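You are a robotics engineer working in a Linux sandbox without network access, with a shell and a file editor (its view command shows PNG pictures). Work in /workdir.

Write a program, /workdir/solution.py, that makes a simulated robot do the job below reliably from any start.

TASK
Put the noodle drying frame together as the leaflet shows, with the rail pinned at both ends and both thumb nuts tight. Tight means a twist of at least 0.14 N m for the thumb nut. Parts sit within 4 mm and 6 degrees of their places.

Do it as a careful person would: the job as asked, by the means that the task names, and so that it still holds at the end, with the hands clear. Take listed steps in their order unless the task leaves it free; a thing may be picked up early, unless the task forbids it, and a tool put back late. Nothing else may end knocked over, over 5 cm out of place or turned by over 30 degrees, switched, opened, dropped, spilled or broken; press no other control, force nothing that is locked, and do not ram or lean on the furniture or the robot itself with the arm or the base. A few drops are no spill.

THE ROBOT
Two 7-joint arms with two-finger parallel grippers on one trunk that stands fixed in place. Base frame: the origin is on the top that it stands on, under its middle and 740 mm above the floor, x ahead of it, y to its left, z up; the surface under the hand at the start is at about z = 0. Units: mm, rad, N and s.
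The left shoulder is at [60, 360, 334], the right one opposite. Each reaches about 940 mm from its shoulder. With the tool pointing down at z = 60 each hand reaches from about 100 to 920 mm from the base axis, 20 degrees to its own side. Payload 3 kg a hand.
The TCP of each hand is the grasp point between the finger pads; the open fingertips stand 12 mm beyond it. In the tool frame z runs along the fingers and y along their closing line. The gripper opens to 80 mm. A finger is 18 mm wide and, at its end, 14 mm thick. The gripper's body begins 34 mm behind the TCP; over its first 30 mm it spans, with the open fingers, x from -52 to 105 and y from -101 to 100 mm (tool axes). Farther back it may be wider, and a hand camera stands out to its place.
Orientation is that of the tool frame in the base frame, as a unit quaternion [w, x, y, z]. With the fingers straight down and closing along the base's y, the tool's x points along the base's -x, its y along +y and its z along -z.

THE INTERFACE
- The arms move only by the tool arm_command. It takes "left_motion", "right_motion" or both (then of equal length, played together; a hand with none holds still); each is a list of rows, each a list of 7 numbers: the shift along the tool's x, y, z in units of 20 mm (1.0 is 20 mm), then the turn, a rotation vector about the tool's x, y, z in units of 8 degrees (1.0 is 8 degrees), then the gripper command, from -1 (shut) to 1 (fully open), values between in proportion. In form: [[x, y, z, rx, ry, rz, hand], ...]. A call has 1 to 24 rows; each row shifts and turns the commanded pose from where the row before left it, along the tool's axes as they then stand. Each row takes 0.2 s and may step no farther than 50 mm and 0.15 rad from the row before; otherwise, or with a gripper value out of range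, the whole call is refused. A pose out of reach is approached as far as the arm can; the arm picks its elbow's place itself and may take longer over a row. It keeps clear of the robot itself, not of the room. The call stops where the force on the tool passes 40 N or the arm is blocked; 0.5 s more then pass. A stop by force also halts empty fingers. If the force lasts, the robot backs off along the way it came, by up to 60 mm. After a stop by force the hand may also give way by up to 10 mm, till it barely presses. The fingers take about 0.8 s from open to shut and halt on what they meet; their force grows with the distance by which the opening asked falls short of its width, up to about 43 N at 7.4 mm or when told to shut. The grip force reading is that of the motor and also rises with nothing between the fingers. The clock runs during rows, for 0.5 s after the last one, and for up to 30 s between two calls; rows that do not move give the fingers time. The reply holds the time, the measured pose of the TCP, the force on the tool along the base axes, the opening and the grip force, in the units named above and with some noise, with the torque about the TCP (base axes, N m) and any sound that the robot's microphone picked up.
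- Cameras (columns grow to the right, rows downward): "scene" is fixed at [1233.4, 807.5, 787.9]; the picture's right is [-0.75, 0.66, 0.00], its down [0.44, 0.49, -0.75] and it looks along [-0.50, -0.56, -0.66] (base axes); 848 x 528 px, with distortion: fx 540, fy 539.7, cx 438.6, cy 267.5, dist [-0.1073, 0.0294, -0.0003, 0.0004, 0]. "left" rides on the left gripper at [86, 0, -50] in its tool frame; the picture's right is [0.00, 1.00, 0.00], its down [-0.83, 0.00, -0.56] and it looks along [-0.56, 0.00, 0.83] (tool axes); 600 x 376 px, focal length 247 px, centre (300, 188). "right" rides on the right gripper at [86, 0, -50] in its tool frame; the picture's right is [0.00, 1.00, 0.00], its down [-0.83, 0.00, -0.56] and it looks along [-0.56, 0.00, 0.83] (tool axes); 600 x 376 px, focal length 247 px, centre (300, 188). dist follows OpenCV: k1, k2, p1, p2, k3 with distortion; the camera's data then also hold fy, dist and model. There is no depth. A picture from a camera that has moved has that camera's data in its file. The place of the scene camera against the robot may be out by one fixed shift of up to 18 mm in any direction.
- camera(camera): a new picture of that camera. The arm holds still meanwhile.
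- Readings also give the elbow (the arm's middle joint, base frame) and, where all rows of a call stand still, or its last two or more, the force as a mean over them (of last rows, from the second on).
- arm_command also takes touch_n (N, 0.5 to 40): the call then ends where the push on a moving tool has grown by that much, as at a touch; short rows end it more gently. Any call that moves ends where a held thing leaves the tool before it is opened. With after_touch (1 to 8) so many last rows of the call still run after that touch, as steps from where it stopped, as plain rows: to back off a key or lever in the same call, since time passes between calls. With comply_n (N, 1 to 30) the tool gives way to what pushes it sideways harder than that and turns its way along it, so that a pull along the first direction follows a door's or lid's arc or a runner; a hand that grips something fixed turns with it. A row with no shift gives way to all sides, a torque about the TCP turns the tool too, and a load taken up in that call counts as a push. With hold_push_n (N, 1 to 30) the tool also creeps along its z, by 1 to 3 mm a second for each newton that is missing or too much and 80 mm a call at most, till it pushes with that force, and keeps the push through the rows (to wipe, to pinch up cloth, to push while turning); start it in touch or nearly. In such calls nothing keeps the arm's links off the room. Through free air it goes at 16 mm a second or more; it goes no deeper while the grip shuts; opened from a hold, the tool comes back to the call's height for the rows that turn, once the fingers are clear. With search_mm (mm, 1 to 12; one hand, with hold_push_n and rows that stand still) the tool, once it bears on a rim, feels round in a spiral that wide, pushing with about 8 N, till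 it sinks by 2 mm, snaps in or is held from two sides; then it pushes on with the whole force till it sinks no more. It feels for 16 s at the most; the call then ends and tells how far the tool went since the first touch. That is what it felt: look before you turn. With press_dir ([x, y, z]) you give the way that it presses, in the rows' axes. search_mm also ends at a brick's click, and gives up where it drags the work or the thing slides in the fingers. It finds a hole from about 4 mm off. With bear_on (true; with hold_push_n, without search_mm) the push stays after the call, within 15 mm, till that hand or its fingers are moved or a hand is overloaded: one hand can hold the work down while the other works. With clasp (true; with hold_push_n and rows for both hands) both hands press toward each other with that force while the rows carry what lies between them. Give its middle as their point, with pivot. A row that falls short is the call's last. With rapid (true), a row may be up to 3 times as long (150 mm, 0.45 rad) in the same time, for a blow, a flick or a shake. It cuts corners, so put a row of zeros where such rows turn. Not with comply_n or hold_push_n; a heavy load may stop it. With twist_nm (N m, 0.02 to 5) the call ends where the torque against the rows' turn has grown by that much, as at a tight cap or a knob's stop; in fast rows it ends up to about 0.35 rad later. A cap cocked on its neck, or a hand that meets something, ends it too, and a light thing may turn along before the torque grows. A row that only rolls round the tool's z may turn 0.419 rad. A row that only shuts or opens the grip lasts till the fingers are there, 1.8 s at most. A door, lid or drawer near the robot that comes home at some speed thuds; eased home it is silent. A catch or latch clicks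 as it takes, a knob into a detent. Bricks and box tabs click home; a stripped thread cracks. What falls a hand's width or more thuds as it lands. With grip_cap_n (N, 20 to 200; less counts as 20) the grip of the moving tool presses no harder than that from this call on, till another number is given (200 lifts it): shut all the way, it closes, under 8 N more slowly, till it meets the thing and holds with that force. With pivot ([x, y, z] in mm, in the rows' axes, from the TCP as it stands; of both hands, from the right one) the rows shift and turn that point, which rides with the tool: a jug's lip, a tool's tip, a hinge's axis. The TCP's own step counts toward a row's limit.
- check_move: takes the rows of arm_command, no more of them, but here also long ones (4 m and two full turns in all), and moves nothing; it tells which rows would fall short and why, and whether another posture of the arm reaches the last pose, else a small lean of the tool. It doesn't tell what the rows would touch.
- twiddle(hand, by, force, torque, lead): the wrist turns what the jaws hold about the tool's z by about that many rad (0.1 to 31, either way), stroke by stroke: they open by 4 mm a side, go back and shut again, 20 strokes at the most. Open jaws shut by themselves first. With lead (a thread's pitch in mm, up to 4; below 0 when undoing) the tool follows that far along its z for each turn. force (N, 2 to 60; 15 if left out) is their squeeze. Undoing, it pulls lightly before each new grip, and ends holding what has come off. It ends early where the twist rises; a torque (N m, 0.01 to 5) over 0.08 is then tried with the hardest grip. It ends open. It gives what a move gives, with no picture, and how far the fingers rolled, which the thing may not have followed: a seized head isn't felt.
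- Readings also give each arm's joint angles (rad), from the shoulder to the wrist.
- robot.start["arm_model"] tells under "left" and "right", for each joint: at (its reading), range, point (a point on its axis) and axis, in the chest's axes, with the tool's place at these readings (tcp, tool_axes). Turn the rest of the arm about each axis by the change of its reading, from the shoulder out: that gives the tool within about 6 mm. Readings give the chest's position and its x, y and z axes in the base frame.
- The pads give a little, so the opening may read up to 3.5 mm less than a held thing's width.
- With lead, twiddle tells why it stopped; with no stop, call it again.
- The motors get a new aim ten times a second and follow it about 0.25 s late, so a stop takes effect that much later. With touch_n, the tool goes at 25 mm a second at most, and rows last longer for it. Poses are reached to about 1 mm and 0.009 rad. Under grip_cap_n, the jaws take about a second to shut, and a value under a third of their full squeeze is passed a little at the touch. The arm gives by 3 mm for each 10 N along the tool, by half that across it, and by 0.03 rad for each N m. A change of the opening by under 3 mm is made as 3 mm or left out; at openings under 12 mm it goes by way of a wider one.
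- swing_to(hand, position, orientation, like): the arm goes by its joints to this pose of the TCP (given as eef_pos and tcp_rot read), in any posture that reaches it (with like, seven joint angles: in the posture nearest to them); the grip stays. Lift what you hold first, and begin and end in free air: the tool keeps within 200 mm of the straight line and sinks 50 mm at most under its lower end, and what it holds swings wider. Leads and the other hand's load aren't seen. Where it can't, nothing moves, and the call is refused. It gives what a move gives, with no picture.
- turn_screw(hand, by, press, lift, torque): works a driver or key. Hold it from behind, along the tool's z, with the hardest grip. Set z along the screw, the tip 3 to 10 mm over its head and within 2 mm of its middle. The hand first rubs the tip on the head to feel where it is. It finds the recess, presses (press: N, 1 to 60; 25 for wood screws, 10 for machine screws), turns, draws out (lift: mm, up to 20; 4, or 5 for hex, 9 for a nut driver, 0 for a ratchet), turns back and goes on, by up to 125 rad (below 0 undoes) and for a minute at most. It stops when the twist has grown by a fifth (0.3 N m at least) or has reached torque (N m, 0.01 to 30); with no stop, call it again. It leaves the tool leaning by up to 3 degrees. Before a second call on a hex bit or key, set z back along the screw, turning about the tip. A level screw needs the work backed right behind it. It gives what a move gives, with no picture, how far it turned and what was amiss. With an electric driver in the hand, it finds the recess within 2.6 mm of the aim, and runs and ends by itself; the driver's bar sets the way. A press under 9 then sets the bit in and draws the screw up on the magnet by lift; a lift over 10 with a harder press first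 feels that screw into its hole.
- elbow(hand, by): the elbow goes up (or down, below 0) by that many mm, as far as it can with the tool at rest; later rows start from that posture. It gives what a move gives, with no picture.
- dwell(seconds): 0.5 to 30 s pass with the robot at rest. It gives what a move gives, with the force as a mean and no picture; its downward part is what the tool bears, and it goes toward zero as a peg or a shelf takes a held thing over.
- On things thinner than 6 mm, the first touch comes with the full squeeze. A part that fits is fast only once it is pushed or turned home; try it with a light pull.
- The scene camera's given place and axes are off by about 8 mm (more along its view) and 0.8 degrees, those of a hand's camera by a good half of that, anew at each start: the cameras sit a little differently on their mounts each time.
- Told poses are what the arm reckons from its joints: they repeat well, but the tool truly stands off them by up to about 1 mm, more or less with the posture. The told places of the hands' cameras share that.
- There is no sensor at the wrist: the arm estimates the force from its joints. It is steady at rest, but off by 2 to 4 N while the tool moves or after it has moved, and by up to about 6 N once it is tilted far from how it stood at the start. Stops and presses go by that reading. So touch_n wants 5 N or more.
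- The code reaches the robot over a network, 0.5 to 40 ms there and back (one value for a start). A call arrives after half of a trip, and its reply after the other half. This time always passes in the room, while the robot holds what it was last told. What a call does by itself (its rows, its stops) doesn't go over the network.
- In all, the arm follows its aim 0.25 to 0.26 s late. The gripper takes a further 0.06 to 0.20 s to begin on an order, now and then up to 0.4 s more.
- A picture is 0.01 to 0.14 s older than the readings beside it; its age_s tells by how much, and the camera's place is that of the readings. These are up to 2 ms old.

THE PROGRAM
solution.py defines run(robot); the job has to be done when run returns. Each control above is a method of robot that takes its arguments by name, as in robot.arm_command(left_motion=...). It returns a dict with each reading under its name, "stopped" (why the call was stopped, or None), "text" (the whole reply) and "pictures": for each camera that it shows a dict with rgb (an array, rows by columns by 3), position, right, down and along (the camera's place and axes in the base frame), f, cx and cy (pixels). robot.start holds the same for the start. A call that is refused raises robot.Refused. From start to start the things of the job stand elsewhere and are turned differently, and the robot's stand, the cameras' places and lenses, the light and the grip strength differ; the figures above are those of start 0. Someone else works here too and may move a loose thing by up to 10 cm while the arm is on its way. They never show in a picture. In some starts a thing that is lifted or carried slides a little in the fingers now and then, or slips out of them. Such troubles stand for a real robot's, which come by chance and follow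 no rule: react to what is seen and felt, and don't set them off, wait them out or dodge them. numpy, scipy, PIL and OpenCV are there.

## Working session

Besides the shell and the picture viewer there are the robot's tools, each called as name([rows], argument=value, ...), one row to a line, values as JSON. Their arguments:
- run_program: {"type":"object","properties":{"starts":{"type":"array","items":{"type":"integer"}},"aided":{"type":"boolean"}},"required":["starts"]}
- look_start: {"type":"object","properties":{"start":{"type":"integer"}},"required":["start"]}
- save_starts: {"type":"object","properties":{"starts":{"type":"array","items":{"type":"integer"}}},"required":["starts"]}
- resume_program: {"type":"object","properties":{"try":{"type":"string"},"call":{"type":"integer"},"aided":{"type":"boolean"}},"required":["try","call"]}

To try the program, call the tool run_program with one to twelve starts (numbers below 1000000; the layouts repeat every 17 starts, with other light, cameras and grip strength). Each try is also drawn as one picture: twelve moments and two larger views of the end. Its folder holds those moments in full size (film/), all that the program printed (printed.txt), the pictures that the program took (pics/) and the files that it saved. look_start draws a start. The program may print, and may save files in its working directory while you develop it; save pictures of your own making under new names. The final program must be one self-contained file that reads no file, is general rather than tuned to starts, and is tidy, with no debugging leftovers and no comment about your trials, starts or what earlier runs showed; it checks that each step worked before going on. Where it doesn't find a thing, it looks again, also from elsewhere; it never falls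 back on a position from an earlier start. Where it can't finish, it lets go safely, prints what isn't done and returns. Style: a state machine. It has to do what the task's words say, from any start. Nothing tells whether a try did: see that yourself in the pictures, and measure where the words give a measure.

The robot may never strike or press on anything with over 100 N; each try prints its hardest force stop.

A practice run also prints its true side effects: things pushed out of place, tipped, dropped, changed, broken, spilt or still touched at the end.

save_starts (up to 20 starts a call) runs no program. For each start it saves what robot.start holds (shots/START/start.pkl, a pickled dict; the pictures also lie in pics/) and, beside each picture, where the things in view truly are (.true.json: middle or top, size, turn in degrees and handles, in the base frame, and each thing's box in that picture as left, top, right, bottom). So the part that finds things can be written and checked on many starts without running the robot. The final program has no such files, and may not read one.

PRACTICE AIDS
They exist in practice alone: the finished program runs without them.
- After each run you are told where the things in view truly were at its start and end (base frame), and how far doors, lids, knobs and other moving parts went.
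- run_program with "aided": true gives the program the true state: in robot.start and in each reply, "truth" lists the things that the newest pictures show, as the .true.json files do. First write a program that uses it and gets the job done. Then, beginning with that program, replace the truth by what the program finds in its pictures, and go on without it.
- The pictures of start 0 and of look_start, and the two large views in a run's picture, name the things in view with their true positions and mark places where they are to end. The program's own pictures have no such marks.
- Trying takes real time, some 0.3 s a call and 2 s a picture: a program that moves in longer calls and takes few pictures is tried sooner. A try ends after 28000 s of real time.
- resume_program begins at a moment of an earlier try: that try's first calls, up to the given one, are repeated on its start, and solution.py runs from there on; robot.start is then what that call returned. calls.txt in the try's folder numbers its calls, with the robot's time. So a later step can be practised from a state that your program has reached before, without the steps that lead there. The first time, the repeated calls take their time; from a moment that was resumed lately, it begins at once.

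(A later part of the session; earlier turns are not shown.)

```bash
cd /workdir && ls && wc -l src/*.py && cat build.py harness.py lg.sh
```

```text
ba.pkl
build.py
dev.py
e1.py
e2.py
e3.py
geo.py
harness.py
lg.sh
lib0.py
m.py
mont.py
pics
runs
shots
solution.py
src
start0
sv.py
t1.py
t10.py
t11.py
t12.py
t2.py
t3.py
t4.py
t5.py
t6.py
t7.py
t8.py
t9.py
v
x1.py
x2.py
x3.py
x4.py
  171 src/a_geometry.py
  261 src/b_shapes.py
  209 src/c_fitting.py
  225 src/d_finding.py
  223 src/e_arm.py
   96 src/f_hands.py
  180 src/g_cell.py
  163 src/h_picking.py
  142 src/i_joining.py
 1670 total
"""build.py                       -> final solution.py
   build.py exp.py [ck_x.pkl]     -> solution.py = sources + dev harness + experiment files (+ embedded checkpoint)"""
import glob,sys,base64,zlib,pickle
src='\n\n'.join(open(f).read().rstrip('\n')+'\n' for f in sorted(glob.glob('/workdir/src/*.py')))
if len(sys.argv)>1:
    src+='\n\nCK=None\n'+open('/workdir/harness.py').read()
    for f in sys.argv[1:]:
        if f.endswith('.pkl'):
            src+='\nCK=%r\n'%base64.b64encode(zlib.compress(open(f,'rb').read())); print('resume at call',pickle.load(open(f,'rb'))['call'])
        else: src+='\n\n'+open(f).read()
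compile(src,'solution.py','exec')
open('/workdir/solution.py','w').write(src); print(len(src.splitlines()),'lines')
import pickle,time as _time
np.set_printoptions(precision=2,suppress=True,linewidth=200)
LOG=open('log.txt','w',buffering=1)
def log(*a): print(*a,file=LOG)
class Spy:
    def __init__(s,robot): s._r=robot; s.start=robot.start; s.Refused=robot.Refused; s.n=0; s.truth={}; s.time=0; s.last=robot.start; s.note(robot.start)
    def note(s,r):
        if r.get('truth'): s.lasttruth=r['truth']
    def __getattr__(s,k):
        f=getattr(s._r,k)
        def g(**a):
            try: r=f(**a)
            except s.Refused as e:
                log('REFUSED',k,e); raise
            s.n+=1; s.note(r)
            if k=='camera':
                log(f'#{s.n} camera',a['camera']); s.pic=r['pictures'][a['camera']]
            else:
                s.last=r
                h=a.get('hand') or ('left' if 'left_motion' in a else 'right')
                ex={x:(np.round(y,2).tolist() if isinstance(y,(list,float)) else y) for x,y in a.items() if x not in('hand','position','orientation','like','left_motion','right_motion')}
                if k=='arm_command': ex['rows']=len(a[h+'_motion'])
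                if k=='swing_to': ex['dq']=round(float(np.abs(np.array(a['like'])-r[h+'_joint angles']).max()),3)
                log(f"#{s.n} t={r['time']:.1f} {k[:5]} {h[0]} {r[h+'_eef_pos']} F{r[h+'_ft_force']} gap {r[h+'_finger_gap']}",ex,r['stopped'] or '')
                extra=[l for l in r['text'].split('\n') if l and not l.startswith(('left_','right_','time','chest','truth'))]
                if extra: log('    ',' | '.join(extra)[:400])
            return r
        return g
def keep(view,name,**more):
    d=dict(rgb=view.rgb,focal=view.focal,centre=view.centre,dist=view.distortion,mount=view.mount.local,owner=view.mount.parent,tools={k:n.local for k,n in view.tools.items()},bulk=(view.bulk.poses,view.bulk.halves,view.bulk.radii),**more)
    pickle.dump(d,open(name+'.pkl','wb'))
import base64,zlib
_N=[0]
_oldpic=Workplace.picture
def _pic(self,camera):
    v=_oldpic(self,camera); _N[0]+=1; v.name=f'v{_N[0]:03d}{camera[0]}'; log('   =',v.name); VIEWS.append((v,self)); return v
VIEWS=[]
Workplace.picture=_pic
def dump_state(w):
    idx={id(p):k for k,p in enumerate(w.parts)}
    return dict(parts=[(p.kind,p.local.copy(),idx.get(id(p.parent),p.parent if isinstance(p.parent,str) else None),{k:v for k,v in vars(p).items() if k not in('kind','local','parent','shape')}) for p in w.parts],
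        hands={n:dict(mount=h.mount.local,told=h.told_mount,aim=h.aim,opening=h.opening,parked=h.parked,load=idx.get(id(h.load))) for n,h in w.hands.items()},scene=w.scene_mount.local,colours=w.table_colours,bare=np.packbits(w.bare_table))
def flush():
    for v,w in VIEWS: keep(v,v.name,state=dump_state(w))
    VIEWS.clear()
_oldcall=Hand.call
def _call(self,control,**a):
    flush(); return _oldcall(self,control,**a)
Hand.call=_call
def checkpoint(w,name,**more):
    r=w.robot; st={k:v for k,v in r.start.items() if k not in('pictures','truth','text')}
    st['pictures']={c:{k:v for k,v in p.items() if k!='rgb'} for c,p in r.start['pictures'].items()}
    pickle.dump(dict(state=dump_state(w),start=st,call=r.n,last={k:v for k,v in r.last.items() if k not in('pictures','truth','text')},**more),open(f'ck_{name}.pkl','wb')); log('CHECKPOINT',name,'call',r.n,'cpu',round(_time.process_time(),1))
def load_state(w,s):
    w.parts=[Part(k,T) for k,T,_,_ in s['parts']]
    for p,(_,_,par,ex) in zip(w.parts,s['parts']): p.parent=w.parts[par] if isinstance(par,int) else par; vars(p).update(ex)
    w.plank=next((p for p in w.parts if p.kind=='plank'),None)
    for n,d in s['hands'].items():
        h=w.hands[n]; h.mount.local,h.told_mount,h.aim,h.opening,h.parked=d['mount'],d['told'],d['aim'],d['opening'],d['parked']; h.load=None if d['load'] is None else w.parts[d['load']]
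    w.scene_mount.local=s['scene']; w.table_colours=s['colours']; w.bare_table=np.unpackbits(s['bare'])[:w.bare_table.size].reshape(w.bare_table.shape)>0; w.unseen=Boxes()
def resumed(robot):
    ck=pickle.loads(zlib.decompress(base64.b64decode(CK))); robot.start=ck['start']; robot.n=ck['call']; robot.last=ck['last']
    w=Workplace(robot); w.read(ck['last']); load_state(w,ck['state']); _N[0]=ck['call']; return w,ck
def six(T): return np.r_[T[:3,3],np.degrees(spin_of(T))].round(2)
#!/bin/bash
# lg.sh [run-substring] [tail n] [width]
d=$(ls -d /workdir/runs/*${1#-}* | tail -1); echo $d
grep -v -e " camera " $d/log.txt | sed -E 's/(left|right) joints allow a turn[^]]*\]( \| )?//' | grep -v '^ *$' | cut -c1-${3:-230} | tail -${2:-40}
```

```bash
cd /workdir && cat src/a_geometry.py src/b_shapes.py
```

```text
import functools
import itertools
from types import SimpleNamespace

import cv2
import numpy as np
from scipy.spatial import cKDTree
from scipy.spatial.transform import Rotation

# ----------------------------------------------------------------------------
# Geometry: poses are 4 x 4 matrices, lengths are mm, angles are degrees
# ----------------------------------------------------------------------------

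X, Y, Z = np.eye(3)
HANDS = ("left", "right")


def unit(v):
    v = np.asarray(v, float)
    return v / np.maximum(np.linalg.norm(v, axis=-1, keepdims=True), 1e-12)


def length(v):
    return float(np.linalg.norm(v))


def pose(rotation=None, position=(0, 0, 0)):
    T = np.eye(4)
    if rotation is not None:
        T[:3, :3] = rotation
    T[:3, 3] = position
    return T


def shift(x, y=None, z=None):
    return pose(None, x if y is None else (x, y, z))


def spin(vector):
    """Rotation matrix of a rotation vector in radians."""
    return cv2.Rodrigues(np.asarray(vector, float))[0]


def spin_of(R):
    """Rotation vector in radians of a rotation matrix or pose."""
    return Rotation.from_matrix(R[:3, :3]).as_rotvec()


def turn(axis, degrees):
    return pose(spin(unit(axis) * np.radians(degrees)))


def about(point, T):
    """The motion T carried out about a point instead of the origin."""
    return shift(point) @ T @ shift(-np.asarray(point, float))


def inverse(T):
    return pose(T[:3, :3].T, -T[:3, :3].T @ T[:3, 3])


def carry(T, points):
    return np.asarray(points, float) @ T[:3, :3].T + T[:3, 3]


def angle_between(a, b):
    return float(np.degrees(np.arccos(np.clip(unit(a) @ unit(b), -1, 1))))


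def apart(A, B):
    """Distance and angle between two poses."""
    return length(A[:3, 3] - B[:3, 3]), np.degrees(length(spin_of(inverse(A) @ B)))


def blend(A, B, s):
    R = A[:3, :3] @ spin(s * spin_of(inverse(A) @ B))
    return pose(R, (1 - s) * A[:3, 3] + s * B[:3, 3])


def heading(v):
    return float(np.degrees(np.arctan2(v[1], v[0])))


def aligned(a, b):
    """The smallest turn that takes the direction a into b."""
    axis = np.cross(unit(a), unit(b))
    return turn(axis, angle_between(a, b)) if length(axis) > 1e-9 else pose()


class Boxes:
    """Oriented boxes: poses (..., n, 4, 4) of their middles, half sizes (n, 3) and
    the radii (n) by which they are padded all round."""

    def __init__(self, poses=(), halves=(), radii=0.0):
        self.poses = np.asarray(poses, float) if len(poses) else np.zeros((0, 4, 4))
        self.halves = np.asarray(halves, float).reshape(-1, 3)
        self.radii = np.zeros(len(self.halves)) + radii

    def __len__(self):
        return len(self.halves)

    @classmethod
    def spanning(cls, *spans, rounded=0.0):
        """From ((x0, x1), (y0, y1), (z0, z1)) ranges."""
        spans = np.array(spans, float)
        halves = np.abs(np.diff(spans, axis=2)[..., 0]) / 2
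        return cls([shift(s.mean(1)) for s in spans], halves - rounded, rounded)

    @classmethod
    def capsule(cls, a, b, radius):
        a, b = np.asarray(a, float), np.asarray(b, float)
        way = (b - a) * (1 if b[2] >= a[2] else -1)
        return cls([shift((a + b) / 2) @ aligned(Z, way)], [(0, 0, length(way) / 2)], radius)

    @classmethod
    def joined(cls, groups):
        groups = [g for g in groups if len(g)]
        if not groups:
            return cls()
        return cls(np.concatenate([g.poses for g in groups], axis=-3),
                   np.concatenate([g.halves for g in groups]), np.concatenate([g.radii for g in groups]))

    def moved(self, T):
        return Boxes(T[..., None, :, :] @ self.poses, self.halves, self.radii)

    def grown(self, by):
        return Boxes(self.poses, self.halves, self.radii + by)

    def hide(self, points, eye):
        """Which of the points are hidden from the eye by these boxes."""
        if not len(self) or not len(points):
            return np.zeros(len(points), bool)
        R, c, half = self.poses[:, :3, :3], self.poses[:, :3, 3], self.halves + self.radii[:, None]
        middle = points.mean(0)
        way = middle - eye
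        s = np.clip((c - eye) @ way / (way @ way), 0, 1)
        reach = np.linalg.norm(points - middle, axis=1).max() + np.linalg.norm(half, axis=1)
        near = np.linalg.norm(eye + s[:, None] * way - c, axis=1) < reach
        R, c, half = R[near], c[near], half[near, None]
        start = (eye - c)[:, None] @ R
        step = (points - eye) @ R
        step = np.where(np.abs(step) < 1e-9, 1e-9, step)
        a, b = (-half - start) / step, (half - start) / step
        enter, leave = np.minimum(a, b).max(2), np.maximum(a, b).min(2)
        return ((enter < leave) & (enter > 0) & (enter < 1)).any(0)

    def gaps(self, other, limit=40.0):
        """Least separation of each of these boxes from the others, at most limit."""
        poses = self.poses.reshape(-1, 4, 4)
        result = np.full(len(poses), float(limit))
        if not len(self) or not len(other):
            return result.reshape(self.poses.shape[:-2])
        index = np.arange(len(poses)) % len(self)
        halves, radii = self.halves[index], self.radii[index]
        reach = np.linalg.norm(halves, axis=1) + radii + limit
        for T, half, radius in zip(other.poses, other.halves, other.radii):
            offset = (poses[:, :3, 3] - T[:3, 3]) @ T[:3, :3]
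            outside = np.sign(offset) * np.maximum(np.abs(offset) - half, 0)
            i = np.flatnonzero(np.einsum("nk,nk->n", outside, outside) < (reach + radius) ** 2)
            if not len(i):
                continue
            A = poses[i, :3, :3].transpose(0, 2, 1) @ T[:3, :3]
            B = np.broadcast_to(np.eye(3), A.shape)
            crossed = np.cross(A[:, :, None], B[:, None]).reshape(-1, 9, 3)
            axes = np.concatenate([A, B, crossed, outside[i, None]], axis=1)
            norms = np.linalg.norm(axes, axis=2)
            gap = (np.abs(axes @ offset[i, :, None])[..., 0] - np.abs(axes) @ half
                   - (np.abs(axes @ A.transpose(0, 2, 1)) @ halves[i, :, None])[..., 0])
            gap = np.where(norms > 1e-3, gap / np.maximum(norms, 1e-3), -np.inf).max(1)
            result[i] = np.minimum(result[i], gap - radii[i] - radius)
        return result.reshape(self.poses.shape[:-2])
# ----------------------------------------------------------------------------
# Models of the parts, each in the axes that it has in the finished frame:
# x along the plank, y across it, z up
# ----------------------------------------------------------------------------

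PLANK_TOP = 28.0
POST_X = 116.0           # middle of each upright from the middle of the plank
TENON = 25.0             # length of an upright's lower tenon
WINDOW = 70.0            # height of the rail's window over the lower shoulder
SHOULDER = 170.0         # height of the upper shoulder over the lower one
NECK_TOP = 190.0         # end of the upper tenon
STUD_TOP = 207.0
RAIL_END = 152.0
PIN_X = 134.0
SHANK = 28.0
ARM_TOP = 22.0
NOTCHES = (-92.0, -62.0, -32.0, 32.0, 62.0, 92.0)
NOTCH_FLOOR = 12.0
ROD_RADIUS = 6.0
NUT_TOP = 16.0


class Shape:
    """Edges to be matched with pictures, and boxes that stand for the solid."""

    STEP = 2.5

    def __init__(self, kind, colour):
        self.kind, self.colour = kind, colour
        self.edges = np.zeros((0, 13))   # point, tangent, both face normals, convex
        self.lathes = []
        self.solid = Boxes()             # lies within the part: what hides things
        self.hull = Boxes()              # encloses the part: what the robot avoids

    def edge(self, a, b, n1, n2, convex=True):
        a, b = np.asarray(a, float), np.asarray(b, float)
        count = max(1, int(length(b - a) / self.STEP) - 1)
        s = np.linspace(0, 1, count + 2)[1:-1, None]
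        rest = np.tile(np.r_[unit(b - a), unit(n1), unit(n2), convex], (count, 1))
        self.edges = np.vstack([self.edges, np.hstack([a + s * (b - a), rest])])

    def prism(self, outline, axes, low, high, hole=False):
        """An anticlockwise outline in the first two axes, drawn out along the third."""
        u, v, w = np.array(axes, float)
        outline = np.array(outline[::-1] if hole else outline, float)
        sides = np.roll(outline, -1, 0) - outline
        points = outline[:, :1] * u + outline[:, 1:] * v
        normals = unit(sides[:, 1:] * u - sides[:, :1] * v)
        for k, a in enumerate(points):
            b = points[(k + 1) % len(points)]
            self.edge(a + low * w, b + low * w, normals[k], -w)
            self.edge(a + high * w, b + high * w, normals[k], w)
            convex = sides[k - 1, 0] * sides[k, 1] > sides[k - 1, 1] * sides[k, 0]
            self.edge(a + low * w, a + high * w, normals[k - 1], normals[k], convex)

    def ring(self, T, radius, before, after, convex=True):
        """A circle about T's z between two faces with (radial, axial) normals."""
        a = np.linspace(0, 2 * np.pi, max(16, int(radius * 3.5)), endpoint=False)
        out = np.c_[np.cos(a), np.sin(a), 0 * a] @ T[:3, :3].T
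        axis = T[:3, 2]
        rows = np.hstack([T[:3, 3] + radius * out, np.cross(axis, out),
                          before[0] * out + before[1] * axis, after[0] * out + after[1] * axis,
                          np.full((len(a), 1), convex)])
        self.edges = np.vstack([self.edges, rows])

    def lathe(self, profile, T=pose()):
        """A (radius, height) profile, from the bottom up, turned about T's z."""
        profile = np.array(profile, float)
        sides = unit(np.diff(profile, axis=0))
        normals = np.c_[sides[:, 1], -sides[:, 0]]
        for k in range(1, len(sides)):
            convex = sides[k - 1, 0] * sides[k, 1] > sides[k - 1, 1] * sides[k, 0]
            self.ring(T @ shift(0, 0, profile[k, 1]), profile[k, 0], normals[k - 1], normals[k], convex)
        for (r0, h0), (r1, h1), normal in zip(profile, profile[1:], normals):
            if h1 - h0 > 1.5:
                self.lathes.append((T, r0, h0, r1, h1, normal))
                r = min(r0, r1)
                core = Boxes.spanning(*[((-a * r, a * r), (-b * r, b * r), (h0, h1))
                                        for a, b in ((.92, .38), (.7, .7), (.38, .92))])
                self.solid = Boxes.joined([self.solid, core.moved(T)])

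    def fill(self, *spans):
        self.solid = Boxes.joined([self.solid, Boxes.spanning(*spans)])

    @functools.cache
    def inner_points(self):
        """Points spread evenly through the solid."""
        random, volumes = np.random.default_rng(0), self.solid.halves.prod(1)
        boxes = random.choice(len(volumes), 160, p=volumes / volumes.sum())
        return np.array([carry(self.solid.poses[k], random.uniform(-0.95, 0.95, 3) * self.solid.halves[k])
                         for k in boxes])

    def middle(self):
        return (self.edges[:, :3].min(0) + self.edges[:, :3].max(0)) / 2

    def outline(self, eye):
        """Points, tangents, outward directions, convexity and whether they are on
        the silhouette, of the edges that face an eye (given in the part's axes)."""
        e = self.edges
        sight = eye - e[:, :3]
        front1, front2 = (sight * e[:, 6:9]).sum(1) > 0, (sight * e[:, 9:12]).sum(1) > 0
        keep = np.where(e[:, 12] > 0, front1 | front2, front1 & front2)
        rows = [np.c_[e[:, :6], unit(e[:, 6:9] + e[:, 9:12]), e[:, 12], front1 ^ front2][keep]]
        for T, r0, h0, r1, h1, (radial, axial) in self.lathes:
            local = carry(inverse(T), eye)
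            cosine = (r0 * radial - axial * (local[2] - h0)) / (radial * np.hypot(*local[:2]) + 1e-9)
            if abs(cosine) >= 1:
                continue
            for a in np.arctan2(local[1], local[0]) + np.array([-1, 1]) * np.arccos(cosine):
                out, axis = T[:3, :3] @ (np.cos(a), np.sin(a), 0), T[:3, 2]
                start, end = (T[:3, 3] + r * out + h * axis for r, h in ((r0, h0), (r1, h1)))
                count = max(1, int((h1 - h0) / 2) - 1)
                s = np.linspace(0, 1, count + 2)[1:-1, None]
                rest = np.r_[unit(end - start), radial * out + axial * axis, 1, 1]
                rows.append(np.hstack([start + s * (end - start), np.tile(rest, (count, 1))]))
        rows = np.vstack(rows)
        return rows[:, :3], rows[:, 3:6], rows[:, 6:9], rows[:, 9] > 0, rows[:, 10] > 0


def rectangle(half_u, half_v, u=0.0, v=0.0):
    return [(u - half_u, v - half_v), (u + half_u, v - half_v),
            (u + half_u, v + half_v), (u - half_u, v + half_v)]


def mirrored(half_outline):
    return list(half_outline) + [(-u, v) for u, v in half_outline[::-1]]


def both(half):
    return -half, half


def plank_shape():
    s = Shape("plank", "brown")
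    s.prism(rectangle(150, 60), (X, Y, Z), 0, PLANK_TOP)
    for side in both(1):
        s.prism(rectangle(8.5, 15.5, side * POST_X), (X, Y, Z), 0, PLANK_TOP, hole=True)
        s.fill((both(150), (side * 15.5, side * 60), (0, PLANK_TOP)),
               ((side * (POST_X + 8.5), side * 150), both(60), (0, PLANK_TOP)))
    s.fill((both(POST_X - 8.5), both(60), (0, PLANK_TOP)))
    s.hull = Boxes.spanning((both(150), both(60), (0, PLANK_TOP)))
    return s


def upright_shape():
    s, half = Shape("upright", "pale"), 10.6
    s.prism(mirrored([(15, -TENON), (15, 0), (23, 0), (23, SHOULDER), (10, SHOULDER), (10, NECK_TOP)]),
            (Y, Z, X), -8, 8)
    s.prism(rectangle(half, half, 0, WINDOW), (Y, Z, X), -8, 8, hole=True)
    s.lathe([(3, NECK_TOP), (3, STUD_TOP), (0, STUD_TOP)])
    tenons = (both(8), both(15), (-TENON, 0)), (both(8), both(10), (SHOULDER, NECK_TOP))
    s.fill((both(8), both(23), (0, WINDOW - half)), (both(8), both(23), (WINDOW + half, SHOULDER)),
           (both(8), (half, 23), (0, SHOULDER)), (both(8), (-23, -half), (0, SHOULDER)), *tenons)
    s.hull = Boxes.spanning((both(8), both(23), (0, SHOULDER)), *tenons,
                            (both(3), both(3), (NECK_TOP, STUD_TOP)))
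    return s


def rail_shape():
    s, body = Shape("rail", "brown"), RAIL_END - 1.5
    for a, b in itertools.product(both(1), both(1)):
        s.edge((-body, 10 * a, 10 * b), (body, 10 * a, 10 * b), a * Y, b * Z)
        for u, v in ((Y, Z), (Z, Y)):
            middle = a * RAIL_END * X + 8.5 * b * u
            s.edge(middle - 8.5 * v, middle + 8.5 * v, a * X, b * u + a * X)
        s.ring(shift(a * PIN_X, 0, 10 * b), 4.6, (0, b), (0, b))
    s.fill((both(body), both(10), both(10)), (both(RAIL_END), both(8.5), both(8.5)))
    s.hull = Boxes.spanning((both(RAIL_END), both(10), both(10)))
    return s


def arm_shape():
    s, half, bevel = Shape("arm", "brown"), 6.6, 2.0
    side, lands = [(108, 0), (108, ARM_TOP - bevel), (108 - bevel, ARM_TOP)], [108 - bevel]
    for y in NOTCHES[:2:-1]:
        side += [(y + half + bevel, ARM_TOP), (y + half, ARM_TOP - bevel), (y + half, NOTCH_FLOOR),
                 (y - half, NOTCH_FLOOR), (y - half, ARM_TOP - bevel), (y - half - bevel, ARM_TOP)]
        lands += [y + half + bevel, y - half - bevel]
    side[-2:] = [(NOTCHES[3] - half, ARM_TOP)]
    s.prism(mirrored(side), (Y, Z, X), -14, 14)
    s.prism(rectangle(8.5, 10.5), (X, Y, Z), 0, ARM_TOP, hole=True)
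    for sign in both(1):
        s.fill((both(14), (sign * 10.5, sign * 108), (0, NOTCH_FLOOR)),
               (both(14), (sign * 10.5, sign * (NOTCHES[3] - half)), (0, ARM_TOP)),
               ((sign * 8.5, sign * 14), both(10.5), (0, ARM_TOP)),
               *[(both(14), (sign * a, sign * b), (0, ARM_TOP)) for a, b in zip(lands[:-1:2], lands[1::2])])
    s.hull = Boxes.spanning((both(14), both(108), (0, ARM_TOP)))
    return s


def pin_shape():
    s = Shape("pin", "red")
    s.lathe([(0, -SHANK), (3, -SHANK), (4, 1.2 - SHANK), (4, 0), (8, 0), (9, 1.2), (9, 15), (6, 20), (0, 20)])
    s.hull = Boxes.spanning((both(4), both(4), (-SHANK, 0)), (both(8.5), both(8.5), (0, 20)))
    return s


def nut_shape():
    s = Shape("nut", "brass")
    s.lathe([(0, 0), (11.3, 0), (12.4, 1.2), (12.4, NUT_TOP - 1.2), (11.3, NUT_TOP), (0, NUT_TOP)])
    s.ring(shift(0, 0, NUT_TOP), 3.6, (0, 1), (0, 1))
    s.hull = Boxes.spanning((both(12), both(12), (0, NUT_TOP)))
    return s


def rod_shape():
    s = Shape("rod", "pale")
    s.lathe([(0, -150), (ROD_RADIUS, -150), (ROD_RADIUS, 150), (0, 150)], turn(Y, 90))
    s.hull = Boxes.spanning((both(150), both(ROD_RADIUS), both(ROD_RADIUS)))
    return s


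def block_shape():
    s = Shape("block", "blue")
    s.prism(rectangle(50, 20), (X, Y, Z), 0, 30)
    for side in both(1):
        s.ring(shift(side * 25, 0, 30), 5, (0, 1), (0, 1))
    s.fill((both(50), both(20), (0, 30)))
    s.hull = s.solid
    return s


def leaflet_shape():
    """The origin is the middle of the sheet's lower edge; the print faces along x."""
    s, lean = Shape("leaflet", "paper"), turn(Y, -30)
    sheet = carry(lean, [(0, y, z) for y, z in rectangle(210, 150, 0, 150)])
    for a, b in zip(sheet, np.roll(sheet, -1, 0)):
        out = np.cross(b - a, lean[:3, 0])
        s.edge(a, b, lean[:3, 0] + 1e-5 * out, -lean[:3, 0] + 1e-5 * out)
    s.solid = Boxes.spanning(((-2, -0.5), both(209), (1, 299))).moved(lean)
    s.hull = Boxes.joined([Boxes.spanning(((-12, 0), both(210), (0, 300))).moved(lean),
                           Boxes.spanning(((-185, 0), both(210), (0, 6)),
                                          ((-185, -110), both(210), (0, 190)))])
    return s


SHAPES = {s.kind: s for s in (plank_shape(), upright_shape(), rail_shape(), arm_shape(), pin_shape(),
                              nut_shape(), rod_shape(), block_shape(), leaflet_shape())}


class Node:
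    """A pose relative to a parent: the room (None), another node or a hand's name."""

    def __init__(self, local, parent=None):
        self.local, self.parent = local, parent

    def chain(self, tools):
        parent = tools[self.parent] if isinstance(self.parent, str) else self.parent
        return [self] + (parent.chain(tools) if parent else [])

    def world(self, tools=None):
        T = np.eye(4)
        for node in self.chain(tools):
            T = node.local @ T
        return T


class Part(Node):
    def __init__(self, kind, local, parent=None):
        super().__init__(local, parent)
        self.kind, self.shape = kind, SHAPES[kind]
```

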